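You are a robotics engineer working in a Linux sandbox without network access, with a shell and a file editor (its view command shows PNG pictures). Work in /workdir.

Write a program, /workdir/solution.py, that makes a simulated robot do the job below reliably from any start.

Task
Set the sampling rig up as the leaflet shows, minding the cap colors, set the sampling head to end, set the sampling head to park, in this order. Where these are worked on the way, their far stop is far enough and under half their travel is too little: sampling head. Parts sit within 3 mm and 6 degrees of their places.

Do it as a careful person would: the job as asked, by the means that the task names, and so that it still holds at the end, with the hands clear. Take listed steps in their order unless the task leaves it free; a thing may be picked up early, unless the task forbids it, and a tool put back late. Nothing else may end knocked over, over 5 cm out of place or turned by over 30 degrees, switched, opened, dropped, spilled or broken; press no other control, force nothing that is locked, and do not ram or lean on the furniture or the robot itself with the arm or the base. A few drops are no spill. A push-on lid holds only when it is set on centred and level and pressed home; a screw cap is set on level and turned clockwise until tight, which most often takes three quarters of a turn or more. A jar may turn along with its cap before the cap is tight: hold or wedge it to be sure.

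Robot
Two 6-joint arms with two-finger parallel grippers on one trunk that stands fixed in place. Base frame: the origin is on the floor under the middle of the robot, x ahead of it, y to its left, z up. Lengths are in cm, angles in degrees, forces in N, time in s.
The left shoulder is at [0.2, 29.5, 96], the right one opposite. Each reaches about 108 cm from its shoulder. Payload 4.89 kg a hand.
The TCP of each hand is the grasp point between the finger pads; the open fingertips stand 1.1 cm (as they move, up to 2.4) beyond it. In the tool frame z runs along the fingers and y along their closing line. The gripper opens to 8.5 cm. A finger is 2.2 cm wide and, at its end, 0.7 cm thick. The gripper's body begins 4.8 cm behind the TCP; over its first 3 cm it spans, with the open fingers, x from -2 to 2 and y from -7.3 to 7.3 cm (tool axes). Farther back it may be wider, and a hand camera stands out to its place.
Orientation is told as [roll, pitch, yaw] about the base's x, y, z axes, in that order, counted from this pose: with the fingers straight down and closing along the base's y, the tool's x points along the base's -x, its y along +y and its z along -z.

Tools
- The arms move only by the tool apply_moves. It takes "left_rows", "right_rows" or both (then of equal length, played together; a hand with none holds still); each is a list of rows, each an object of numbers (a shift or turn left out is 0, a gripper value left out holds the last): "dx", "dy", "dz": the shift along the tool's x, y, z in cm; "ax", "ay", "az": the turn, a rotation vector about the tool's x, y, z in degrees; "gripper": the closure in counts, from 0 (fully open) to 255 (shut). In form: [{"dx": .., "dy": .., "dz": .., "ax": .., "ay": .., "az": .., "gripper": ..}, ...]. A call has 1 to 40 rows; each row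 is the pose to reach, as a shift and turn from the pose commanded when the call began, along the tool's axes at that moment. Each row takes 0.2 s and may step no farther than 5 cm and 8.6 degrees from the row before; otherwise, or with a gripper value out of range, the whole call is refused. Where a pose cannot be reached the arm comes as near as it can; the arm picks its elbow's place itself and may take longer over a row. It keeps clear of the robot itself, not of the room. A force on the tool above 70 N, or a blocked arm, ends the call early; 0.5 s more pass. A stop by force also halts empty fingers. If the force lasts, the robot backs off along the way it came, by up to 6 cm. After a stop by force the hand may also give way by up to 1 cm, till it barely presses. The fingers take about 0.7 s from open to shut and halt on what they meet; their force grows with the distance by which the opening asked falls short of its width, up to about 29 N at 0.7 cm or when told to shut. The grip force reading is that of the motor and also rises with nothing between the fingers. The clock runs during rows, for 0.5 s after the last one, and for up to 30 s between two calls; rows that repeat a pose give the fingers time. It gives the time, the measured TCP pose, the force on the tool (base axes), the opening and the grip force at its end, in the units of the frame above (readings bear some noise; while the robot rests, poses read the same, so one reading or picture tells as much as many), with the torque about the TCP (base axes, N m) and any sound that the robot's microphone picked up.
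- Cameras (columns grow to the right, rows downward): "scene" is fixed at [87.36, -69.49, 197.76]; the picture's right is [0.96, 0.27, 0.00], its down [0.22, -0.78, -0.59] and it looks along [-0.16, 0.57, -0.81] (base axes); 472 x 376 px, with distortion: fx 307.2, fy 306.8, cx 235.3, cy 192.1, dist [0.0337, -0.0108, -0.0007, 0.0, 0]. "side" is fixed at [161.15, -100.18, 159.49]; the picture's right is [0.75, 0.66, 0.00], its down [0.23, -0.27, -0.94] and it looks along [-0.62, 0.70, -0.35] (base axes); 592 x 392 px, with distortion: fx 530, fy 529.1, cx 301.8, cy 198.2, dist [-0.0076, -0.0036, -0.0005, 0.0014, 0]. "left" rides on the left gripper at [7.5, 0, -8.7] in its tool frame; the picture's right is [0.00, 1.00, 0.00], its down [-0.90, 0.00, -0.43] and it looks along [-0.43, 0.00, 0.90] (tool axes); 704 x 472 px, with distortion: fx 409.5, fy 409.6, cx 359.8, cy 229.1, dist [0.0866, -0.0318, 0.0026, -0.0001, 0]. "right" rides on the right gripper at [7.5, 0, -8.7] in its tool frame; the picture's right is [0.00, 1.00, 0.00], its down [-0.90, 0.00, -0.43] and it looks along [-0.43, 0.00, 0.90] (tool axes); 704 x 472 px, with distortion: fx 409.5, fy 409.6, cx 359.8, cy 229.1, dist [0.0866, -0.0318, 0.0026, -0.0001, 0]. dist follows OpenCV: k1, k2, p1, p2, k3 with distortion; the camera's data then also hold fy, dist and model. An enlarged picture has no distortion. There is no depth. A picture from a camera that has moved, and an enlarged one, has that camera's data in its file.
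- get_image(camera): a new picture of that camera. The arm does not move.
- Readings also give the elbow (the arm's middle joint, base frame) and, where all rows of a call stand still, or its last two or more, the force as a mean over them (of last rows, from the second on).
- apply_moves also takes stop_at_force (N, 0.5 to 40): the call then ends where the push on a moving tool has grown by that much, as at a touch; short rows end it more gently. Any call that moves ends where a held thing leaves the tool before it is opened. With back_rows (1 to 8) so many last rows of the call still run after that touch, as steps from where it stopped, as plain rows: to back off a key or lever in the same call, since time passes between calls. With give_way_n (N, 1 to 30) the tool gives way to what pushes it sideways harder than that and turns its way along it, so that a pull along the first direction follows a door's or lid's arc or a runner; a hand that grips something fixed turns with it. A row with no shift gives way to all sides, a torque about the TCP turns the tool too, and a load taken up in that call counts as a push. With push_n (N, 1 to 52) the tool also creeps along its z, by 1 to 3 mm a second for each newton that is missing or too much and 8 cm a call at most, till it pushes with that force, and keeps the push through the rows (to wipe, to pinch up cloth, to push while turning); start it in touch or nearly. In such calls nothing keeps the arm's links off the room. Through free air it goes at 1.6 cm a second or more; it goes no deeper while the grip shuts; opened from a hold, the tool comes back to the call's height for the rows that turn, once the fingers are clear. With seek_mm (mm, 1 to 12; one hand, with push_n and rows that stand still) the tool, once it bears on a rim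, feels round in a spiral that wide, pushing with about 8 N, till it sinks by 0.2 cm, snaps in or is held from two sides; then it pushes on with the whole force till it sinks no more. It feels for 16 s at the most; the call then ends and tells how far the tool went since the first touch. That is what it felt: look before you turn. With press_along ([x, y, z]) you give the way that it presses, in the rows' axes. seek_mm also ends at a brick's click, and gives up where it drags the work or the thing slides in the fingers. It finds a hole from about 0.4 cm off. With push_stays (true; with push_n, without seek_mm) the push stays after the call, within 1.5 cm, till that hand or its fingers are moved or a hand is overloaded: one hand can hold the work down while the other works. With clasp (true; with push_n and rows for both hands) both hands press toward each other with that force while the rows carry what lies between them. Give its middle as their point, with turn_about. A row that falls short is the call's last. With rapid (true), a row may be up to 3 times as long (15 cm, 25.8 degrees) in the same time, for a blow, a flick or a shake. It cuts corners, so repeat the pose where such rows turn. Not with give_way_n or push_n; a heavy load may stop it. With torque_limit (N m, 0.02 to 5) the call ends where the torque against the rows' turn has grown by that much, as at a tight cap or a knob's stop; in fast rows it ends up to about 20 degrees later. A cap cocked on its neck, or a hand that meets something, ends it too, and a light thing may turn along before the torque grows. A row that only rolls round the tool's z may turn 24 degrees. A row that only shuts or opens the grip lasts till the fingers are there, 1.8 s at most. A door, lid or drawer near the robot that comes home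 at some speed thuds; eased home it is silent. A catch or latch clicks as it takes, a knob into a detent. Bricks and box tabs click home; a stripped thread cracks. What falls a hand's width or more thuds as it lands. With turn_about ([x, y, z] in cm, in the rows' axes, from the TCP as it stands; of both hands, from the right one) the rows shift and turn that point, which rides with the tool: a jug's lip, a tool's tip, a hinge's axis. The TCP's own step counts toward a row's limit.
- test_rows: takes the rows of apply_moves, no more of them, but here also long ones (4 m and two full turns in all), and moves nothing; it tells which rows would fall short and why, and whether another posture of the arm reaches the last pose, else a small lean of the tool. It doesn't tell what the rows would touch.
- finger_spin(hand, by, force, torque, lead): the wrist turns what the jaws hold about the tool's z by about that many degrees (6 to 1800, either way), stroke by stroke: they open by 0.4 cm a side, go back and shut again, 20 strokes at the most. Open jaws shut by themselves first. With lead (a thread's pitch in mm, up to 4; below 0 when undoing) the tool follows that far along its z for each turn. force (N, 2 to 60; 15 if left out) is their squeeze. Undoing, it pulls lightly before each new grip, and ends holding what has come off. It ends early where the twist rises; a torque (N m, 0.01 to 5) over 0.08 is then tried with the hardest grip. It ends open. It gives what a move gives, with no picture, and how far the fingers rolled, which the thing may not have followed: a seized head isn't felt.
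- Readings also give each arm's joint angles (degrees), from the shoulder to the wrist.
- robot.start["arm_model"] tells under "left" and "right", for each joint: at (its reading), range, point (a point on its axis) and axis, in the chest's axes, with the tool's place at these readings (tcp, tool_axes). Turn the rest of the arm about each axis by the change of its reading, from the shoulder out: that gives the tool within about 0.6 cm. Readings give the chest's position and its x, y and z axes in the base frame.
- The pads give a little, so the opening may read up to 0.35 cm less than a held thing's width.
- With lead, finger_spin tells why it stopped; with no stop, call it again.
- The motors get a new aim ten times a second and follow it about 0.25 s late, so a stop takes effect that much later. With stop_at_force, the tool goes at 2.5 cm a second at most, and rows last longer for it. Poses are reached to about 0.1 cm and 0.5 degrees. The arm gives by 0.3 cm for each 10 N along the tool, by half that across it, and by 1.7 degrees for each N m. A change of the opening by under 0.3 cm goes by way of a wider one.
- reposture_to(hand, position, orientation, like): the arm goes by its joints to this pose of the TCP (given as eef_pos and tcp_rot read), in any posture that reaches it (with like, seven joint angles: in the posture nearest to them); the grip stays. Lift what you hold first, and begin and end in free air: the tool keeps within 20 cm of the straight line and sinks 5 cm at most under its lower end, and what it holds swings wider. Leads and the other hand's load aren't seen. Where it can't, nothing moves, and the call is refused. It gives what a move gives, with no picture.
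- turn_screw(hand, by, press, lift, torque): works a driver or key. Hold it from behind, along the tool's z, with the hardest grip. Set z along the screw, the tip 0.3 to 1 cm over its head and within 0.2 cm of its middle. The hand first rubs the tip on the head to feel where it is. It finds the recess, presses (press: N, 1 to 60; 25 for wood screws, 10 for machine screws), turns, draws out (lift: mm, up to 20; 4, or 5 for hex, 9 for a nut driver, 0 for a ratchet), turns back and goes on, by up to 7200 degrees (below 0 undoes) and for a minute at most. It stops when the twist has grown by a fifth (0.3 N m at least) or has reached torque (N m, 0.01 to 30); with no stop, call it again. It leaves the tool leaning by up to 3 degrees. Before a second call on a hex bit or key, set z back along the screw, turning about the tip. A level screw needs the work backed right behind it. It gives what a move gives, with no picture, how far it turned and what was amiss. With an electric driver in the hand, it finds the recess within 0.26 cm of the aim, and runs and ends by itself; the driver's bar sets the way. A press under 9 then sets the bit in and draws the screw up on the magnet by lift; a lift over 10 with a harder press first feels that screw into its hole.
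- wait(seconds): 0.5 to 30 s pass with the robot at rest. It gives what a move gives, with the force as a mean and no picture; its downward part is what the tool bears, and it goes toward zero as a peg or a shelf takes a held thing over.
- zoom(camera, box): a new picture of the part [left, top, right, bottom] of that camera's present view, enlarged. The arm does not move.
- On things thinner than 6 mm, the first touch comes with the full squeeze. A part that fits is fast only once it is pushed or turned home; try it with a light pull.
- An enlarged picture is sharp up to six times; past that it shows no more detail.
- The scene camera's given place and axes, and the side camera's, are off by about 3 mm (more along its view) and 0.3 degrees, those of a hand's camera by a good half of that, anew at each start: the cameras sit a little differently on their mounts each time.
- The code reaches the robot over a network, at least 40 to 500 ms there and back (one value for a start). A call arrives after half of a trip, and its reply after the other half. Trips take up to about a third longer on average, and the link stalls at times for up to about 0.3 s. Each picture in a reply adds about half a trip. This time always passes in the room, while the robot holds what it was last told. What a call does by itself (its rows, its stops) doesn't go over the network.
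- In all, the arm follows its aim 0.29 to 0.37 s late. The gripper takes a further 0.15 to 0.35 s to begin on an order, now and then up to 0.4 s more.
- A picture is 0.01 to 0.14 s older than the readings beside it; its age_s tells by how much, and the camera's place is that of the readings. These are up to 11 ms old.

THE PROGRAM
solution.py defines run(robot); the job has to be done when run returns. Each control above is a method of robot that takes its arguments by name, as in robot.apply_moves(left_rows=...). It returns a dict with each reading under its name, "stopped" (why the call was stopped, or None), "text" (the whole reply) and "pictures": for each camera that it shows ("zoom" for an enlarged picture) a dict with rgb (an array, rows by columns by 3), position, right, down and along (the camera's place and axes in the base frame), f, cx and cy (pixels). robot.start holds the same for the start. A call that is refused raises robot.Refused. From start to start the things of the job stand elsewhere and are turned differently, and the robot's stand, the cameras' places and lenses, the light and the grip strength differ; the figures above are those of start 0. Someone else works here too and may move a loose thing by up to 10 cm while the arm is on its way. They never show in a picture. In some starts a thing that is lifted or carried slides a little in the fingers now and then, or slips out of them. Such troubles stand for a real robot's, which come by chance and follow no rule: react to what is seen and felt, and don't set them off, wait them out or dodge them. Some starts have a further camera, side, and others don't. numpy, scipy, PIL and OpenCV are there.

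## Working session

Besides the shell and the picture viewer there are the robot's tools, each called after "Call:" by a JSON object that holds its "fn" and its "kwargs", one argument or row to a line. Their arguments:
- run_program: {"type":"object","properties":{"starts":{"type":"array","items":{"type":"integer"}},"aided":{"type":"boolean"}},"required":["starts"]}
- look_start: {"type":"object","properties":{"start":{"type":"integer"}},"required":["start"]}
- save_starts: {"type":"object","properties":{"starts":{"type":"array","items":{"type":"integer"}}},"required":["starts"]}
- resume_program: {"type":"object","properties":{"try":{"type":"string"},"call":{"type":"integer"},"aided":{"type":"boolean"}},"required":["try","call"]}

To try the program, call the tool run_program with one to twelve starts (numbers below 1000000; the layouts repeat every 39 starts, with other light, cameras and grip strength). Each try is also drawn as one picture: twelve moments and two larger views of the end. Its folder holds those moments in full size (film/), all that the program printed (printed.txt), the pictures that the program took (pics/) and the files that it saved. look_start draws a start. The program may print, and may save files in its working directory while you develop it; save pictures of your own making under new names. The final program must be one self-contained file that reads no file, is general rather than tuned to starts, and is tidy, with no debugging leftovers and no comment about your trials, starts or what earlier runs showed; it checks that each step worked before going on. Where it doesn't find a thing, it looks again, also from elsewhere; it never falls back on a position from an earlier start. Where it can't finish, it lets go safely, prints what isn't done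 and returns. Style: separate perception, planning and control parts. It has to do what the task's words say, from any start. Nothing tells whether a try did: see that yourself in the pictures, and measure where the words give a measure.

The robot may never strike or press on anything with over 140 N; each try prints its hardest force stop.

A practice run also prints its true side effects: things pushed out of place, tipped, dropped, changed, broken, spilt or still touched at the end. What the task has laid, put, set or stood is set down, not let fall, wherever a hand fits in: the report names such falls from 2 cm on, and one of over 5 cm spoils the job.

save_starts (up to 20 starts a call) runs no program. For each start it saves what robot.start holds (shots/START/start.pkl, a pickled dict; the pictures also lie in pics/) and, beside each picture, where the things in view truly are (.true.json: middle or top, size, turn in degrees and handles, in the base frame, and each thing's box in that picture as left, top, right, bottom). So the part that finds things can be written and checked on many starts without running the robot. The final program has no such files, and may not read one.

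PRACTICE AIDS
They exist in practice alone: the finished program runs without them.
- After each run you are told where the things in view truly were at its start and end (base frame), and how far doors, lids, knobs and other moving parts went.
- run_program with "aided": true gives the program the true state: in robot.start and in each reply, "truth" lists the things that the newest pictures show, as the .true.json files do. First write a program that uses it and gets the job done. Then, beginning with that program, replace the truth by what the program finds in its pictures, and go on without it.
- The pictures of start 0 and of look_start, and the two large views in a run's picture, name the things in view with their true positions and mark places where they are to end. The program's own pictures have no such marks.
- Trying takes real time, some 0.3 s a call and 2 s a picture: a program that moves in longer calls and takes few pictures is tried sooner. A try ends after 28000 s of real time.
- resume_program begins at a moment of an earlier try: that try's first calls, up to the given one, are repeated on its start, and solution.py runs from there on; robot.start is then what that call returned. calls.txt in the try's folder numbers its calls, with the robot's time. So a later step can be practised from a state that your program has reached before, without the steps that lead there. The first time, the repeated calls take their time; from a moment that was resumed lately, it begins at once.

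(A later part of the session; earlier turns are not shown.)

```bash
cd /workdir; cat src/d_rig.py src/e_parts.py
```

```text
from c_views import *  # build: drop

# =====================================================================================
# Perception: the stage, its head, the parts board and the leaflet
# =====================================================================================

MAP_STEP = 0.25
MAP_X, MAP_Y = np.arange(10, 115, MAP_STEP), np.arange(-95, 115, MAP_STEP)


def tints(rgb):
    """How red, green and blue each pixel is, whatever its brightness."""
    r, g, b = np.moveaxis(rgb.astype(np.float32), -1, 0)
    total = r + g + b + 30
    return (r - np.maximum(g, b)) / total, (g - np.maximum(r, b)) / total, (b - r) / total


def on_map(layer, points):
    return sample(layer, (points[..., 1::-1] - [MAP_Y[0], MAP_X[0]]) / MAP_STEP)


def map_peaks(layer, count, apart, least):
    peaks = np.argwhere((layer == ndimage.maximum_filter(layer, int(apart / MAP_STEP))) & (layer > least))
    peaks = peaks[np.argsort(-layer[tuple(peaks.T)])[:count]]
    return np.column_stack([MAP_X[peaks[:, 0]], MAP_Y[peaks[:, 1]], np.zeros(len(peaks))])


def level_step(T, step):
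    """The pose shifted by step[:3] and turned about the vertical by step[3]."""
    return nudged(T, [*step[:3], 0, 0, step[3]])


def stage_features():
    """The corners of each dark thing on the white plate. The stops are bevelled toward the block."""
    labels = [np.array([(x + a * LABEL_HALF[0], y + b * LABEL_HALF[1], 0) for a in (-1, 1) for b in (-1, 1)])
              for x, y in LABELS.values()]
    stops = []
    for stop in STOPS:
        corners = stop.corners()
        thin = int(np.argmin(stop.half[:2]))
        outward = np.eye(3)[thin] * np.sign(stop.T[thin, 3] - BLOCK_SEAT[thin])
        bevelled = (dot(corners - stop.T[:3, 3], outward) < 0) & (corners[:, 2] > 0.1)
        stops.append(np.vstack([corners[~bevelled], corners[bevelled] + 0.25 * outward, corners[bevelled] - 0.25 * UP]))
    return labels + [ring.corners() for ring in RINGS] + stops


def stage_maps(views):
    """Plan views of the bench: the best evidence from any picture for red, green, dark marks and bare white."""
    maps = np.zeros((4, len(MAP_X), len(MAP_Y)), np.float32)
    for view in views:
        plan, seen = view.rectified(pose((BENCH_HEIGHT + PLATE_HEIGHT) * UP), MAP_X, MAP_Y)
        red, green, blue = tints(cv2.GaussianBlur(plan, (0, 0), 2.0))
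        light = plan.min(axis=-1).astype(np.float32)
        ground = cv2.morphologyEx(light, cv2.MORPH_CLOSE, np.ones((9, 9)))
        white = np.clip(ground / np.percentile(light[seen], 97) * 3 - 1.2, 0, 1) if seen.any() else 0 * light
        dark = 1 - light / (ground + 1)
        bare = white * np.clip(1 - 5 * cv2.blur(dark, (5, 5)), 0, 1) * np.clip(2 - np.abs(blue) / 0.06, 0, 1)
        maps = np.maximum(maps, seen * np.clip([red / 0.2, green / 0.08, 1.6 * dark * white, bare], 0, 1.5))
    return maps


def find_stage(views):
    """The stage's pose, guessed from its labels, rings and stops and then fitted; None if it is not seen."""
    red, green, dark, bare = stage_maps(views)
    marks = np.vstack([circle(1.85, 0, seat, 12) for seat in CUP_SEATS.values()] + [[s.T[:3, 3]] * 3 for s in STOPS])
    blank = np.vstack([lattice([-0.2, 6.5], np.arange(-20, 21, 4.0), [0]), lattice([-4], [-16, -12, -8, 10, 14, 18], [0])])
    turns = turn(np.arange(0, 360, 1.0)[:, None] * UP)
    guesses = []
    for label, layer in (("end", red), ("park", green)):
        for spot in map_peaks(cv2.GaussianBlur(layer, (0, 0), 3.0), 40, 3.0, 0.3):
            T = pose(spot - turns @ [*LABELS[label], 0] + (BENCH_HEIGHT + PLATE_HEIGHT) * UP, turns)
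            score = 2 * on_map(dark, apply(T, marks)).mean(axis=-1) + 2 * on_map(bare, apply(T, blank[:, :3])).mean(axis=-1)
            for name, tint in (("end", red), ("park", green)):
                spots = apply(T, np.array([[*LABELS[name], 0]]) + np.outer([-1.6, 0, 1.6, -4.5, 4.5], [0, 1, 0]))
                values = np.minimum(on_map(tint, spots), 1)
                score += values[:, :3].mean(axis=-1) - 0.5 * values[:, 3:].mean(axis=-1)
            guesses.append((score.max(), T[np.argmax(score)]))
    fits = [fit_stage(views, T, (1.0, 0.6, 0.35)) for _, T in sorted(guesses, key=lambda g: -g[0])[:3]]
    best = max(fits, key=lambda fit: fit.features, default=None)
    return best.T if best and best.features >= 6 else None


@dataclass
class StageFit:
    T: np.ndarray
    features: int
    mounts: dict


def fit_stage(views, T, reaches, mounts=None):
    """Fits the stage to the edges of its features. With mounts, the hand cameras' mounting errors are fitted too."""
    features, sides = stage_features(), list(mounts or {})
    images = [-view.rgb.min(axis=-1).astype(np.float32) / np.percentile(view.rgb, 90) for view in views]
    errors = np.array([mounts[side] for side in sides]).reshape(-1, 6)

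    def cameras(change):
        offsets = {side: nudged(np.eye(4), error) for side, error in zip(sides, errors + change.reshape(-1, 6))}
        return {id(view): view.reported @ offsets[view.camera] if view.camera in offsets else view.T for view in views}

    def misfit(x):
        moved, placed = level_step(T, x), cameras(x[5:])
        return np.concatenate([m.misfit(moved, placed[id(m.view)]) for m in marks]) + x[4]

    def prior(x):
        height = T[2, 3] + x[2] - BENCH_HEIGHT - PLATE_HEIGHT
        return np.concatenate([x[:5] * [0.5, 0.5, 0.5, 0.5, 10], [5 * height], 20 * (errors.ravel() + x[5:])])

    for reach in reaches:
        marks = []
        for view, image in zip(views, images):
            for corners in features:
                if view.inside(view.project(apply(T, corners)), 6).all():
                    pixels = max(2.0, reach * view.scale_at(apply(T, corners[0])))
                    found = mark_edges(view, image, *outline(view, corners, T, 3.0), T, pixels, 0.2)
                    if len(found.points) > 0.6 * found.sought:
                        marks.append(found)
        if not marks:
            return StageFit(T, 0, mounts)
        x, _ = robust_solve(misfit, 5 + errors.size, prior, max(0.7, 2 * reach))
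        placed = cameras(x[5:])
        for view in views:
            view.T = placed[id(view)]
        T, errors = level_step(T, x), errors + x[5:].reshape(-1, 6)
    matched = sum(np.sum(np.abs(m.misfit(T)) < 1.0) > 0.6 * m.sought for m in marks)
    return StageFit(T, int(matched), dict(zip(sides, errors)))


def find_board(views, stage):
    """The pose of the blue parts board; None if it is not seen."""
    total, count = np.zeros((2, len(MAP_X), len(MAP_Y)), np.float32)
    for view in views:
        plan, seen = view.rectified(pose((BENCH_HEIGHT + 0.6) * UP), MAP_X, MAP_Y)
        total += seen * np.clip(tints(plan)[2] / 0.1, -1, 1)
        count += seen
    blue = cv2.GaussianBlur(total / np.maximum(count, 1), (0, 0), 2.0)
    rim = [outline_of_box(BOARD.half[:2] + grow) for grow in (-1.0, 1.0)]
    guesses = []
    for spot in map_peaks(cv2.blur(blue, (72, 72)), 6, 12.0, 0.1):
        shifts = lattice(*[np.arange(-6, 6.1, 0.5)] * 2, [BENCH_HEIGHT])[:, :3]
        T = pose(spot + shifts[:, None], turn(np.arange(0, 180, 2.0)[:, None] * UP)).reshape(-1, 4, 4)
        score = on_map(blue, apply(T, rim[0])).mean(axis=-1) - on_map(blue, apply(T, rim[1])).mean(axis=-1)
        guesses.append((score.max(), T[np.argmax(score)]))
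    score, T = max(guesses, key=lambda g: g[0], default=(0, None))
    if score < 0.7:
        return None
    if apply(inverse(T), stage[:3, 3])[1] < 0:
        T = level_step(T, [0, 0, 0, 180])
    return fit_board(views, shifted(T, (stage[2, 3] - PLATE_HEIGHT - T[2, 3]) * UP), (0.9, 0.5, 0.3))


def outline_of_box(half, count=8):
    along = np.linspace(-0.9, 0.9, count)
    return np.array([(*(np.array(p) * half), 0) for s in (-1, 1) for t in along for p in ((s, t), (t, s))])


def fit_board(views, T, reaches):
    images = [tints(view.rgb)[2] for view in views]
    for reach in reaches:
        marks = [mark_edges(view, image, *outline(view, BOARD.corners(), T, 4.0), T,
                            max(2.0, reach * view.scale_at(T[:3, 3])), 0.12) for view, image in zip(views, images)]
        x, _ = robust_solve(lambda x: np.concatenate([m.misfit(level_step(T, [*x[:2], 0, x[2]])) for m in marks]),
                            3, lambda x: x)
        T = level_step(T, [*x[:2], 0, x[2]])
    return T


def fit_head(views, stage):
    """How far the head is from PARK, by its red knob; None if the knob is not seen."""
    images = [np.clip(tints(view.rgb)[0] / 0.25, 0, 1) for view in views]

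    def head(travel):
        return stage @ pose([0, HEAD_PARK, HEAD_HEIGHT]) @ pose(np.multiply.outer(travel, [0, -1, 0]))

    travels = np.arange(-1, HEAD_TRAVEL + 1, 0.1)
    probes = apply(head(travels), circle(0.7, 3.2, KNOB.T[:2, 3], 8))
    redness = sum((sample(image, view.project(probes)) * view.inside(view.project(probes))).mean(axis=1)
                  for view, image in zip(views, images))
    travel = travels[np.argmax(ndimage.gaussian_filter1d(redness, 3))]
    for reach in (0.5, 0.25):
        marks = [mark_edges(view, image, *outline(view, KNOB.corners(), head(travel)), head(travel),
                            reach * view.scale_at(head(travel)[:3, 3]), 0.4) for view, image in zip(views, images)]
        if sum(len(m.points) for m in marks) < max(0.5 * sum(m.sought for m in marks), 20):
            return None
        travel += robust_solve(lambda x: np.concatenate([m.misfit(head(travel + x[0])) + x[1] for m in marks]),
                               2, lambda x: x)[0][0]
    return travel


@dataclass
class Panel:
    """A leaflet panel in which a row of red arrows leads coloured things to their places, PARK side first.

    pitch: from one arrow to the next (down, right); rise: from an arrowhead up to its thing's colour.
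    """
    middle: tuple
    pitch: tuple
    rise: float
    colours: dict


VIAL_PANEL = Panel((19.0, -5.0, 0.0), (0.21, 1.17), 2.7, {
    "red": (0.09, -0.05, -0.04), "yellow": (0.07, 0.02, -0.09), "green": (-0.04, 0.05, -0.01),
    "blue": (-0.05, -0.03, 0.08), "white": (0.0, 0.0, 0.0)})
CUP_PANEL = Panel((19.0, -14.5, 0.0), (0.36, 2.12), 1.8, {"cream": (0.04, 0.02, -0.06), "orange": (0.2, -0.04, -0.16)})


def read_panel(view, leaflet, panel):
    """The colours of a panel's things from left to right; None if they cannot be made out."""
    step, names = 0.04, list(panel.colours)
    page, _ = view.rectified(leaflet, panel.middle[0] - np.arange(-7, 6, step), panel.middle[1] - np.arange(-7, 7, step))
    page = page / np.percentile(page.reshape(-1, 3), 85, axis=0).astype(np.float32)
    red = cv2.GaussianBlur(page[..., 0] - 3 * page[..., 1] + 2 * page[..., 1:].min(axis=-1), (0, 0), 0.12 / step)
    red -= cv2.blur(red, (int(1.1 / step), 1))
    matches = []
    for size, slant in itertools.product(np.arange(0.82, 1.19, 0.03), (-0.06, 0, 0.06)):
        offsets = np.outer(np.arange(len(names)), np.add(panel.pitch, [slant, 0])) * size / step
        arrows = np.min([np.roll(red, -np.round(offset).astype(int), axis=(0, 1)) for offset in offsets], axis=0)
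        first = np.unravel_index(np.argmax(arrows), arrows.shape)
        matches.append((arrows.max(), first + offsets - [size * panel.rise / step, 0]))
    strength, things = max(matches, key=lambda match: match[0])
    ink = cv2.blur(page * np.maximum(1 - page.min(axis=-1, keepdims=True), 0) ** 3, (int(0.4 / step),) * 2)
    shades = pick(ink, things[:, ::-1])
    shades = shades / (shades.sum(axis=1, keepdims=True) + 1e-9) - 1 / 3
    likest = np.linalg.norm(shades[:, None] - np.array(list(panel.colours.values())), axis=-1).argmin(axis=1)
    return [names[k] for k in likest] if strength > 0.1 and len(set(likest)) == len(names) else None
from d_rig import *  # build: drop
from z_weights import WEIGHTS  # build: drop

# =====================================================================================
# Perception: the loose parts
# =====================================================================================

LAYERS = [("down", 3, 16), ("conv", 16, 16), ("down", 16, 32), ("conv", 32, 32), ("down", 32, 32), ("conv", 32, 32),
          ("down", 32, 32), ("conv", 32, 32), ("conv", 32, 32), ("up", 32, 32), ("conv", 32, 32), ("up", 32, 32),
          ("conv", 32, 32), ("up", 32, 16), ("conv", 16, 32), ("out", 32, len(CLASSES))]
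OPENINGS = ("mouth", "well")
LARGEST_SCALE = 27.0
PAD_MIDDLE = np.array([0.0, 0.0, 1.5])


@cache
def network():
    """Matrix and bias of each layer. WEIGHTS holds, for each, the columns' scales, the bias and the rounded matrix."""
    data, at, layers = lzma.decompress(base64.b85decode("".join(WEIGHTS.split()))), 0, []
    for kind, inputs, outputs in LAYERS:
        rows, columns = inputs * {"down": 4, "conv": 9}.get(kind, 1), outputs * (4 if kind == "up" else 1)
        scale, bias = np.frombuffer(data, np.float16, 2 * columns, at).astype(np.float32).reshape(2, columns)
        layers.append((np.frombuffer(data, np.int8, rows * columns, at + 4 * columns).reshape(rows, columns) * scale, bias))
        at += (4 + rows) * columns
    return layers


def classify(rgb, white):
    """The probability of each class at every second pixel, by a small U-shaped convolutional network."""
    height, width = rgb.shape[:2]
    x = np.pad((np.sqrt(rgb / np.float32(white)) - 0.7) * 4, ((0, -height % 16), (0, -width % 16), (0, 0)), mode="edge")
    skips = []
    for (kind, inputs, outputs), (matrix, bias) in zip(LAYERS, network()):
        h, w = x.shape[:2]
        if kind == "down":
            skips.append(x)
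            x = np.maximum(x.reshape(h // 2, 2, w // 2, -1).swapaxes(1, 2).reshape(h // 2, w // 2, -1) @ matrix + bias, 0)
        elif kind == "conv":
            padded = np.pad(x, ((1, 1), (1, 1), (0, 0)))
            rows = np.concatenate([padded[:, k:k + w] for k in range(3)], axis=-1)
            total = sum(rows[k:k + h] @ part for k, part in enumerate(np.split(matrix, 3)))
            x = np.maximum(total + bias + (x if inputs == outputs else 0), 0)
        elif kind == "up":
            x = (x @ matrix + bias).reshape(h, w, 2, -1).swapaxes(1, 2).reshape(2 * h, 2 * w, -1) + skips.pop()
        else:
            x = x @ matrix + bias
    x = np.exp(x - x.max(axis=-1, keepdims=True))[:height // 2, :width // 2]
    return x / x.sum(axis=-1, keepdims=True)


def label(view, focus):
    """Adds the class maps to a view, working at a size that suits things as far away as the focus."""
    size = 2 * np.round(view.size / 2 * min(1.0, LARGEST_SCALE / view.scale_at(focus))).astype(int)
    chances = classify(cv2.resize(view.rgb, tuple(size), interpolation=cv2.INTER_AREA), np.percentile(view.rgb, 85) + 10)
    view.labels = np.round(255 * np.moveaxis(chances, -1, 0)).astype(np.uint8)
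    return view


def class_map(view, names):
    total = view.labels[[CLASSES.index(name) for name in set(names)]].sum(axis=0, dtype=np.float32) / 255
    return cv2.resize(total, tuple(view.size), interpolation=cv2.INTER_LINEAR)


def in_sight(view, points, solids, slack=0.3):
< truncated lines 290-295 >
... np.linalg.norm(points - middle, axis=-1).max(), unit(middle - view.eye)
    for solid in solids:
        if np.linalg.norm(np.cross(solid.T[:3, 3] - view.eye, toward)) < spread + np.linalg.norm(solid.half):
            seen &= solid.entry(view.eye, rays) > lengths - slack
    return seen


def shows_well(view, point):
    """Whether a place is seen near enough, from high enough and not at the picture's edge."""
    return view.scale_at(point) > 11.5 and angle_between(view.eye - point, UP) < 65 and view.inside(view.project(point), 40)


@dataclass(eq=False)
class Part:
    """A loose part, with the name of the seat that it is in, and the views that showed it where it now is.

    faint: it was once thought gone and then found in the same place, so a passing glance is not enough to doubt it.
    """
    kind: Kind
    T: np.ndarray
    seat: str = None
    views: list = field(default_factory=list)
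    faint: bool = False

    @property
    def middle(self):
        return apply(self.T, self.kind.middle)

    def solids(self):
        return [section.carried(self.T, "part") for section in self.kind.sections if section.name not in OPENINGS]


def compare(kind, T, view, occluders):
    """How well a part at T matches a view (0 to 1), and the area (sq cm) and the share of it that are in sight."""
    sections, middle = [section.carried(T) for section in kind.sections if section.name != "needle"], apply(T, kind.middle)
    scale = view.scale_at(middle)
    if scale > view.f / 6 or not view.inside(view.project(middle), -6 * scale):
        return 0.0, 0.0, 0.0
    uv = view.project(np.vstack([section.corners() for section in sections]))
    step = max(1.0, 0.08 * kind.width * scale)
    low, high = np.maximum(uv.min(axis=0), -view.size), np.minimum(uv.max(axis=0), 2 * view.size)
    grid = np.stack(np.meshgrid(*[np.arange(a, b, step) for a, b in zip(low, high)]), axis=-1).reshape(-1, 2)
    rays = view.rays(grid)
    entries = np.stack([section.entry(view.eye, rays) for section in sections])
    hit = np.isfinite(entries.min(axis=0))
    seen = hit.any() and in_sight(view, view.eye + rays[hit] * entries.min(axis=0)[hit, None], occluders, 0.1)
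    if not np.any(seen):
        return 0.0, 0.0, 0.0
    classes = np.array([CLASSES.index(section.name) for section in sections])[entries.argmin(axis=0)[hit][seen]]
    chances = pick(np.moveaxis(view.labels, 0, -1), (grid[hit][seen] + 0.5) * view.labels.shape[2] / view.size[0] - 0.5) / 255
    present, counts = np.unique(classes, return_counts=True)
    match = np.average([chances[classes == c, c].mean() for c in present], weights=np.sqrt(counts))
    return float(match), seen.sum() * (step / scale) ** 2, seen.mean()


def agreement(kind, T, views, occluders):
    """The match over the views that show enough of the part, and how many do.

    From some sides the block mirrors what is around it, so only its best two views count.
    """
    matches = [match for match, area, _ in (compare(kind, T, view, occluders) for view in views) if area > 0.4 * kind.width**2]
    counted = sorted(matches)[-2:] if kind.name == "block" else matches
    return (float(np.mean(counted)) if matches else 0.0), len(matches)


def openness(kind, T, views, occluders):
    """How strongly the views show a mouth (> 0) or a closed end (< 0) where a cup at T has its mouth."""
    disc, total = apply(T, circle(0.75, kind.height, count=8)), 0.0
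    for view in views:
        facing = max(dot(unit(view.eye - disc.mean(axis=0)), T[:3, 2]), 0.0)
        chances = sample(class_map(view, ["mouth"]), view.project(disc))
        total += facing**3 * np.mean((chances - 0.35) * in_sight(view, disc, occluders))
    return total


def end_for_end(kind, T):
    return T @ pose(kind.height * UP, turn([180, 0, 0]))


def right_way_round(kind, T, before, views, occluders):
    """A cup's pose with its mouth at the end that shows one; if neither does, at the end where it was before."""
    same, turned = sorted((T, end_for_end(kind, T)), key=lambda T: -dot(T[:3, 2], before[:3, 2]))
    return turned if openness(kind, turned, views, occluders) > openness(kind, same, views, occluders) + 0.04 else same


def part_marks(kind, T, view, occluders, reach):
    """The outlines of a part's sections as found in the class maps of one view."""
    marks, openings = [], [section.name for section in kind.sections if section.name in OPENINGS]
    bodies = [section for section in kind.sections if section.name not in OPENINGS]
    pixels = max(2.5, reach * view.scale_at(apply(T, kind.middle)))
    for section in kind.sections:
        if section.name in OPENINGS and dot(unit(view.eye - apply(T, section.T[:3, 3])), T[:3, 2]) < 0.3:
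            continue
        points, normals = outline(view, section.corners(), T, 3.0)
        others = [body.carried(T) for body in bodies if body is not section and section.name not in OPENINGS]
        inward = apply(T, points + 0.08 * unit(section.T[:3, 3] - points))
        keep = in_sight(view, apply(T, points), occluders) & in_sight(view, inward, others, 0.15)
        if keep.sum() > 2:
            image = class_map(view, [section.name] + openings)
            marks.append(mark_edges(view, image, points[keep], normals[keep], T, pixels, 0.3))
    return marks


def fit_part(kind, T, views, occluders, reaches, stiffness=None):
    """Fits a part's pose to its outlines. stiffness(T) gives residuals that hold the pose to what is known of it."""
    centre, spin = pose(kind.middle), 100.0 if kind.sections[0].round else 0.1
    for reach in reaches:
        marks = [m for view in views for m in part_marks(kind, T, view, occluders, reach) if len(m.points)]
        if not marks:
            break

        def moved(x):
            return nudged(T @ centre, x) @ inverse(centre)

        def misfit(x):
            at = moved(x)
            return np.concatenate([m.misfit(at) for m in marks])

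        def prior(x):
            return np.concatenate([x * [1, 1, 1, 0.1, 0.1, spin], stiffness(moved(x)) if stiffness else []])

        T = moved(robust_solve(misfit, 6, prior, max(1.0, 6 * reach))[0])
    return T


def standing_on(level):
    """A stiffness that keeps a part upright with its foot at this height."""
    return lambda T: 3000 * np.array([T[0, 2], T[1, 2], 0.2 * (T[2, 3] - level)])


def lying_on(level, kind):
    """A stiffness that keeps a part on its side, resting at this height."""
    return lambda T: 3000 * np.array([T[2, 2], 0.2 * (apply(T, kind.middle)[2] - level - kind.sections[0].half[0])])


def held_like(expected, tool):
    """A stiffness that lets a held part sink and pivot between the pads, and hardly do anything else."""
    def stiffness(T):
        motion = inverse(tool) @ T @ inverse(expected) @ tool
        shift, up = apply(motion, PAD_MIDDLE) - PAD_MIDDLE, tool[2, :3]
        return np.concatenate([80 * shift - 55 * dot(shift, up) * up, turn_of(motion[:3, :3]) * [20, 2.5, 20]])
    return stiffness


def fit_held(kind, expected, tool, view):
    """The pose of a held part from the picture of the hand that holds it: as expected, unless it has plainly shifted."""
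    ends = np.outer([0, kind.height], UP)

    def evidence(T):
        match, area, _ = compare(kind, T, view, [])
        departure = np.linalg.norm(apply(T, ends) - apply(expected, ends), axis=1).mean()
        return (match - 0.4) * area * view.scale_at(apply(T, kind.middle)) ** 2 / (1 + 0.08 * min(departure, 2.0))

    def refined(T):
        return fit_part(kind, T, [view], [], (0.4, 0.25, 0.2), held_like(T, tool))

    best = refined(expected)
    if compare(kind, best, view, [])[0] < 0.8:
        pads = tool @ pose(PAD_MIDDLE)
        slips = [nudged(pads, [x, 0, z, 0, pivot, 0]) @ inverse(pads) @ expected
                 for x in (-1, -0.5, 0, 0.5, 1) for z in (-0.6, 0, 0.6, 1.2) for pivot in (-45, -30, -18, -8, 0, 8, 18, 30, 45)]
        other = max(map(refined, sorted(slips, key=evidence)[-4:]), key=evidence)
        best = other if evidence(other) > 1.2 * max(evidence(best), 0) else best
    seen_to_move = np.linalg.norm(np.cross(apply(best, ends) - apply(expected, ends), unit(apply(expected, ends) - view.eye)), axis=1)
    return best if seen_to_move.max() > 0.22 and evidence(best) > 1.1 * max(evidence(expected), 0) else expected


class Ballot:
    """A grid of points in a box, on which views vote for the classes that they show there."""

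    def __init__(self, views, region, shut_out):
        self.views, self.shape = views, np.ceil(region.half / 0.2).astype(int)
        cells = (np.indices(self.shape).reshape(3, -1).T + 0.5) / self.shape
        self.points = apply(region.T, (2 * cells - 1) * region.half)
        allowed = np.all([solid.distance(self.points) > 0 for solid in shut_out], axis=0)
        self.sights, self.count = [], np.zeros(len(self.points), np.float32)
        for view in views:
            uv = view.project(self.points)
            seen = np.flatnonzero(allowed & view.inside(uv) & ~pick(view.fingers, uv))
            self.sights.append((seen, np.round(uv[seen]).astype(np.int16)))
            self.count[seen] += 1

    def spots(self, name, apart, count):
        """The likeliest places of a class, best first."""
        total = np.zeros_like(self.count)
        for view, (seen, uv) in zip(self.views, self.sights):
            total[seen] += class_map(view, [name])[uv[:, 1], uv[:, 0]]
        score = np.where(total > 1.2, total / (self.count + 0.5), 0).reshape(self.shape) ** 2
        score = ndimage.gaussian_filter(score, apart / 1.6, mode="constant")
        peaks = np.flatnonzero((score == ndimage.maximum_filter(score, 2 * int(apart / 0.8) + 1)) & (score > 0.02))
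        return self.points[peaks[np.argsort(-score.ravel()[peaks])[:count]]]


def attitudes(kind):
    """Orientations in which to try a part first."""
    if kind.name == "block":
        leans = turn([[0, 0, 0], [12, 0, 0], [-12, 0, 0], [0, 14, 0], [0, -14, 0]])
        return (turn(np.arange(0, 180, 4.0)[:, None] * UP)[:, None] @ leans).reshape(-1, 3, 3)
    tilts = range(15, 181, 15) if kind.name != "syringe" else (15, 60, 75, 90)
    return turn([[0, 0, 0]] + [tilt * heading(azimuth) for tilt in tilts
                               for azimuth in np.linspace(0, 360, int(24 * np.sin(np.radians(tilt))) + 1, endpoint=False)])


def resting_poses(kind, T, level):
    """The ways in which a round part can stand or lie on a level, with its middle or its cap over where T has it."""
    standing = [(R, kind.height / 2) for R in turn([[0, 0, 0], [180, 0, 0]])]
    lying = [(R, kind.width / 2) for R in turn(90 * heading(np.arange(0, 360, 22.5)))]
    return [pose([*(apply(T, anchor) - R @ anchor)[:2], level + height - R[2] @ kind.middle], R)
            for R, height in standing + lying for anchor in (kind.middle, kind.sections[0].T[:3, 3])]


def best_supported(kind, poses, views, occluders):
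    """Fits the likeliest few of these poses, and returns the one that explains most of what the views show."""
    def evidence(T):
        return sum((match - 0.45) * area for match, area, _ in (compare(kind, T, view, occluders) for view in views))

    return max((fit_part(kind, T, views, occluders, (0.4, 0.2)) for T in sorted(poses, key=evidence)[-2:]), key=evidence)


def fit_anew(kind, before, views, occluders, level):
    """A part's pose from a known one and new views, set level if it seems to stand or lie on the given height."""
    T = fit_part(kind, before, views, occluders, (0.4, 0.2))
    if T[2, 2] < 0.9 and kind.name != "block":
        poses = [shifted(T, step * T[:3, 2]) for step in (0, -0.5, 0.5, -1, 1, -1.5, 1.5)]
        T = best_supported(kind, poses + (resting_poses(kind, T, level) if kind.name != "syringe" else []), views, occluders)
    if kind.is_cup:
        T = right_way_round(kind, T, before, views if abs(T[2, 2]) > 0.7 else [], occluders)
    tilt, height = angle_between(T[:3, 2], UP), apply(T, kind.middle)[2] - level
    if min(tilt, 180 - tilt) < 6 and abs(height - kind.height / 2) < 0.17:
        T = fit_part(kind, T, views, occluders, (0.25, 0.2), standing_on(level + kind.height * (tilt > 90)))
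    elif abs(tilt - 90) < 3 and abs(height - kind.width / 2) < 0.2 and kind.name not in ("block", "syringe"):
        T = fit_part(kind, T, views, occluders, (0.25, 0.2), lying_on(level, kind))
    return T if kind.name == "block" else frame_along(T[:3, 3], T[:3, 2], before[:3, 0])


def guess_poses(kind, spot, views, floor):
    """The best few poses that put the part's first section (the block: one of its wells) at the spot."""
    R = attitudes(kind)
    anchors = [section.T[:3, 3] for section in (kind.sections[1:] if kind.name == "block" else kind.sections[:1])]
    T = np.concatenate([pose(spot - R @ anchor, R) for anchor in anchors])
    bodies = [section for section in kind.sections if section.name not in OPENINGS]
    probes = np.vstack([(b.corners()[::4 if b.round else 1] - b.T[:3, 3]) * 0.75 + b.T[:3, 3] for b in bodies])
    holes = np.array([s.T[:3, 3] for s in kind.sections if s.name in OPENINGS]).reshape(-1, 3)
    score = -0.3 * len(views) * np.maximum(floor - 0.3 - apply(T, probes)[..., 2].min(axis=1), 0)
    for view in views:
        score += pick(class_map(view, [s.name for s in kind.sections]), view.project(apply(T, probes))).mean(axis=1)
        if len(holes):
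            facing = dot(unit(view.eye - spot), T[:, :3, 2]) > 0.2
            score += 0.5 * facing * (pick(class_map(view, OPENINGS), view.project(apply(T, holes))).mean(axis=1) - 0.3)
    return T[np.argsort(-score)[:3]]


def find_part(kind, ballot, occluders, floor, known, likely):
    """The best match for a part of this kind other than the known ones, the likely poses first; None if none is good."""
    sign, size = ("well", 1.2) if kind.name == "block" else (kind.sections[0].name, min(kind.width, 2.4))
    best, best_match = None, 0.55
    places = [(apply(T, kind.sections[0].T[:3, 3]), [T]) for T in likely] + [(spot, []) for spot in ballot.spots(sign, size, 5)]
    for spot, poses in places:
        if any(solid.distance(spot) < 0.3 for part in known if part.kind is kind for solid in part.solids()):
            continue
        near = sorted((view for view in ballot.views if view.inside(view.project(spot))), key=lambda v: -v.scale_at(spot))[:6]
        if poses and agreement(kind, poses[0], near, occluders)[0] < 0.25:
            continue
        for T in poses or guess_poses(kind, spot, near, floor):
            T = fit_part(kind, T, near, occluders, (0.3, 0.2) if poses else (0.8, 0.4, 0.25))
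            match, count = agreement(kind, T, near, occluders)
            middle = apply(T, kind.middle)
            clear = middle[2] > floor and all(np.linalg.norm(part.middle - middle) > 1.0 for part in known)
            if match > best_match and count >= 2 and clear:
                best, best_match = Part(kind, T, views=near), match
            if best_match > 0.8:
                return best
    return best
```

```bash
cd /workdir; cat src/f_routes.py; sed -n 60,72p src/e_parts.py
```

```text
from c_views import *  # build: drop

# =====================================================================================
# Planning: free space, routes and viewpoints
# =====================================================================================


def carry_balls(T, balls):
    return np.column_stack([apply(T, balls[:, :3]), balls[:, 3]])


def clearance(balls, solids, far):
    """For each set of balls (..., n, 4): its least distance from the solids, or far if that is more."""
    least = np.full(balls.shape[:-1], far)
    if least.size:
        low, high = balls[..., :3].reshape(-1, 3).min(axis=0), balls[..., :3].reshape(-1, 3).max(axis=0)
        for solid in solids:
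            if solid.distance((low + high) / 2) < np.linalg.norm(high - low) / 2 + balls[..., 3].max() + far:
                least = np.minimum(least, solid.distance(balls[..., :3]) - balls[..., 3])
    return least.min(axis=-1)


class Body:
    """Balls that move as one, sorted into bunches so that those far from a solid can be passed over."""

    def __init__(self, balls):
        bunches = [balls]
        while len(bunches[0]) > 20:
            bunches = [half for b in bunches
                       for half in np.array_split(b[np.argsort(b[:, np.ptp(b[:, :3], axis=0).argmax()])], 2)]
        self.bunches = np.array([np.resize(bunch, bunches[0].shape) for bunch in bunches])
        self.middles = self.bunches[..., :3].mean(axis=1)
        self.extents = (np.linalg.norm(self.bunches[..., :3] - self.middles[:, None], axis=-1) + self.bunches[..., 3]).max(axis=1)
        self.middle = self.middles.mean(axis=0)
        self.extent = (np.linalg.norm(self.middles - self.middle, axis=1) + self.extents).max()

    def clearance(self, T, solids, far):
        """For each pose: the least distance from the solids, or far if that is more."""
        shape, T = T.shape[:-2], T.reshape(-1, 4, 4)
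        least, middle, middles = np.full(len(T), far), apply(T, self.middle), apply(T, self.middles)
        for solid in solids:
            near = np.flatnonzero(solid.distance(middle) - self.extent < least)
            if len(near):
                at, bunch = np.nonzero(solid.distance(middles[near]) - self.extents < least[near, None])
                balls = self.bunches[bunch]
                gaps = solid.distance(apply(T[near[at]], balls[..., :3])) - balls[..., 3]
                np.minimum.at(least, near[at], gaps.min(axis=1))
        return least.reshape(shape)


def line(a, b, step=1.5, turn_step=5.0):
    """Poses along the straight way from a to b, both included."""
    twist = turn_of(b[:3, :3] @ a[:3, :3].T)
    count = int(np.ceil(max(np.linalg.norm(b[:3, 3] - a[:3, 3]) / step, np.linalg.norm(twist) / turn_step, 1)))
    share = np.linspace(0, 1, count + 1)[:, None]
    return pose(a[:3, 3] * (1 - share) + b[:3, 3] * share, turn(share * twist) @ a[:3, :3])


@dataclass
class Space:
    """What one arm has to keep clear of. gaps: the openings it goes with; load: balls that cover what it holds."""
    kinematics: Kinematics
    solids: list
    gaps: tuple = (FULL_GAP,)
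    load: np.ndarray = field(default_factory=lambda: np.zeros((0, 4)))

    def __post_init__(self):
        self.solids = self.solids + waiting_arm(-np.sign(self.kinematics.base[1]))

    def arm_room(self, T):
        """Room that the arm's links have at tool poses T (< 0: out of reach or too near something)."""
        _, chain, room = self.kinematics.solve(T)
        ok = room > 0
        room[ok] = np.minimum(room[ok], clearance(link_balls(chain[ok]), self.solids, 6.0) - 0.7)
        return room

    @cached_property
    def hand(self):
        between = [beads((0, -gap / 2, z), (0, gap / 2, z), PAD_HALF, 1.2) for gap in self.gaps
                   for z in fingertip(gap) - np.array([PAD_HALF, 3.2])]
        return Body(np.vstack([*map(finger_balls, self.gaps), *between, HAND_BODY, self.load]))

    def hand_room(self, T, far):
        return self.hand.clearance(T, self.solids, far)

    def allows(self, path, margin):
        """Whether a path keeps the margin, which may taper to the room there is at its two ends."""
        q = self.kinematics.solve(path)[0]
        arm = self.arm_room(path)
        if np.abs(np.diff(q, axis=0)).max(initial=0) > 30 or arm.min() < min(0.0, arm[0] - 0.2):
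            return False
        hand = self.hand_room(path, margin)
        run = np.concatenate([[0], np.cumsum(np.linalg.norm(np.diff(path[:, :3, 3], axis=0), axis=1))])
        taper = np.minimum(hand[0] + 0.2 * np.maximum(run - 5, 0), hand[-1] + 0.2 * np.maximum(run[-1] - run - 5, 0))
        return bool(np.all(hand >= np.minimum(margin, taper - 0.1) - 1e-6))

    def sidestep(self, T, margin):
        """The way from T to the nearest pose from which the hand can rise past everything."""
        steps = [reach * heading(azimuth) + rise * UP
                 for reach, rise in ((1.5, 1), (3, 1.5), (6, 2), (3, -0.3)) for azimuth in range(0, 360, 45)]
        for step in [0 * UP, *steps]:
            aside = shifted(T, step)
            rise = line(aside, shifted(aside, 16 * UP))
            rise = rise[np.cumprod(self.kinematics.solve(rise)[2] > 0) > 0]
            if len(rise) > 2 and self.allows(np.concatenate([line(T, aside, 0.7), rise[1:]]), margin):
                return line(T, aside, 0.7) if step.any() else T[None]
        return T[None]

    def escapes(self, T, margin):
        """A few longer ways out from T, to the roomiest places around it."""
        knee = shifted(T, 1.5 * UP)
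        ways = [np.concatenate([line(T, knee), line(knee, shifted(T, reach * heading(azimuth) + rise * UP))[1:]])
                for reach, rise in ((8, 3), (15, 3), (15, 9)) for azimuth in range(0, 360, 30)]
        ends = np.array([way[-1] for way in ways])
        order = np.argsort(-self.hand_room(ends, 8.0) - self.arm_room(ends))
        return itertools.islice((ways[k] for k in order if self.allows(ways[k], margin)), 3)

    def swing(self, a, b):
        """Poses from a to b with all joints moving evenly."""
        qa, qb = self.kinematics.solve(np.stack([a, b]))[0]
        path = self.kinematics.forward(np.linspace(qa, qb, int(np.abs(qb - qa)[:3].sum() / 1.5 + np.abs(qb - qa).max() / 4) + 2))
        path[0], path[-1] = a, b
        return path

    def way_out(self, start, height):
        """A path carried on till it is at least this high, straight up or drawing back toward the shoulder."""
        T = start[-1]
        rise = max(height - T[2, 3], 0.0)
        inward = unit((self.kinematics.base - T[:3, 3]) * [1, 1, 0])
        for back in (0, 5, 10, 16):
            top = shifted(T, rise * UP + back * inward)
            if self.kinematics.solve(top)[2] > 0:
                knee = shifted(T, min(rise, 3.0) * UP)
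                return np.concatenate([start, line(T, knee)[1:], line(knee, top)[1:]])
        return None

    def route(self, a, b, floor):
        """A free path between two tool poses, with as wide a margin as may be; None if there is none."""
        def ends():
            for margin in (2.5, 1.5, 0.6):
                start, end = self.sidestep(a, margin), self.sidestep(b, margin)
                yield start, end, margin
            yield from ((way, end, margin) for way in self.escapes(a, margin))
            yield from ((start, way, margin) for way in self.escapes(b, margin))

        return next((path for path in (self.link(*choice, floor) for choice in ends()) if path is not None), None)

    def link(self, start, end, margin, floor):
        """A free path that begins along one short one and ends back along another, as low as may be; None if there is none."""
        tried = set()
        for height in floor + np.array([0, 9, 12, 16, 21, 26, 31, 37, 44]):
            key = (max(height, start[-1, 2, 3]), max(height, end[-1, 2, 3]))
            rise, fall = self.way_out(start, height), self.way_out(end, height)
            if key in tried or rise is None or fall is None:
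                continue
            tried.add(key)
            for middle in (line(rise[-1], fall[-1]), self.swing(rise[-1], fall[-1])):
                path = np.concatenate([rise, middle[1:], fall[-2::-1]])
                if self.allows(path, margin):
                    return path
        return self.detour(start, end, margin, floor)

    def detour(self, start, end, margin, floor):
        """A link by way of poses drawn in toward the shoulder."""
        for height, reach in itertools.product((12, 22, 32, 40), (42, 52, 34)):
            rise, fall = self.way_out(start, floor + height), self.way_out(end, floor + height)
            if rise is None or fall is None:
                continue
            legs = [rise]
            for top in (rise[-1], fall[-1]):
                out = unit((top[:3, 3] - self.kinematics.base) * [1, 1, 0])
                drawn_in = pose(self.kinematics.base * [1, 1, 0] + reach * out + (floor + 36) * UP,
                                frame_along((0, 0, 0), -UP, top[:3, 0])[:3, :3])
                legs.append(self.swing(legs[-1][-1], drawn_in)[1:])
            path = np.concatenate(legs + [self.swing(legs[-1][-1], fall[-1])[1:], fall[-2::-1]])
            if self.allows(path, margin):
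                return path
        return None


def tool_poses_facing(target, distances, tilts, azimuths, rolls=(0,), above=0.0):
    """Tool poses whose camera faces the target, tilted from straight down toward each azimuth.

    above: by how many degrees the target is to appear above the middle of the picture.
    """
    distance, tilt, azimuth, roll = np.array(list(itertools.product(distances, tilts, azimuths, rolls)), float).T
    R = (turn(azimuth[:, None] * UP) @ turn(tilt[:, None] * [0, -1, 0]) @ turn([180, 0, 0]) @ turn([0, 0, -90])
         @ turn(roll[:, None] * UP))
    return pose(target - distance[:, None] * R[:, :, 2], R @ turn([-above, 0, 0])) @ inverse(CAMERA_MOUNT)


def hidden(cameras, points, solids):
    """For each pose of a hand's camera, the share of the points that lie behind solids, by the fingers or out of the picture."""
    eyes, local = cameras[:, :3, 3], apply(inverse(cameras), points)
    across, down = local[..., 0] / local[..., 2], local[..., 1] / local[..., 2]
    covered = (np.abs(across) > 0.8) | (down < -0.52) | (down > 0.05)
    for k, point in enumerate(points):
        rays, lengths = unit(eyes - point), np.linalg.norm(eyes - point, axis=1)
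        for solid in solids:
            if solid.distance(point) > 0:
                covered[:, k] |= solid.entry(point, rays) < lengths
    return covered.mean(axis=1)


def viewpoints(space, now, points, occluders, distance, tilt, axis, earlier):
    """Tool poses, with costs, for a picture of the points from about this distance and tilt to an axis, unlike the earlier."""
    target = points.mean(axis=0)
    tools = tool_poses_facing(target, distance * np.array([1, 1.25, 1.6]), range(2, 63, 12), range(0, 360, 20), (-35, 0, 35), 10)
    tools = tools[space.arm_room(tools) > 0.3]
    tools = tools[space.hand_room(tools, 3.0) > 2.5]
    eyes = (tools @ CAMERA_MOUNT)[:, :3, 3]
    joints = space.kinematics.solve(np.concatenate([now[None], tools]))[0]
    cost = (np.abs(angle_between(eyes - target, axis) - tilt) / 15 + 3 * (np.linalg.norm(eyes - target, axis=1) / distance - 1)
            + np.abs(joints[1:] - joints[0]).max(axis=1) / 120 + 8 * hidden(tools @ CAMERA_MOUNT, points, occluders))
    for view in earlier:
        if view.inside(view.project(target)):
            cost += 3 * np.maximum(1 - angle_between(eyes - target, view.eye - target) / 35, 0)
    order = np.argsort(cost)[:4]
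    return list(zip(cost[order], tools[order]))
    total = view.labels[[CLASSES.index(name) for name in set(names)]].sum(axis=0, dtype=np.float32) / 255
    return cv2.resize(total, tuple(view.size), interpolation=cv2.INTER_LINEAR)


def in_sight(view, points, solids, slack=0.3):
    """Which points lie in the picture, hidden neither by the hand's fingers nor by the solids."""
    uv = view.project(points)
    seen = view.inside(uv) & ~pick(view.fingers, uv) & ((points - view.eye) @ view.T[:3, 2] > 1)
    rays, lengths = unit(points - view.eye), np.linalg.norm(points - view.eye, axis=-1)
    middle = points.reshape(-1, 3).mean(axis=0)
    spread, toward = np.linalg.norm(points - middle, axis=-1).max(), unit(middle - view.eye)
    for solid in solids:
        if np.linalg.norm(np.cross(solid.T[:3, 3] - view.eye, toward)) < spread + np.linalg.norm(solid.half):
```

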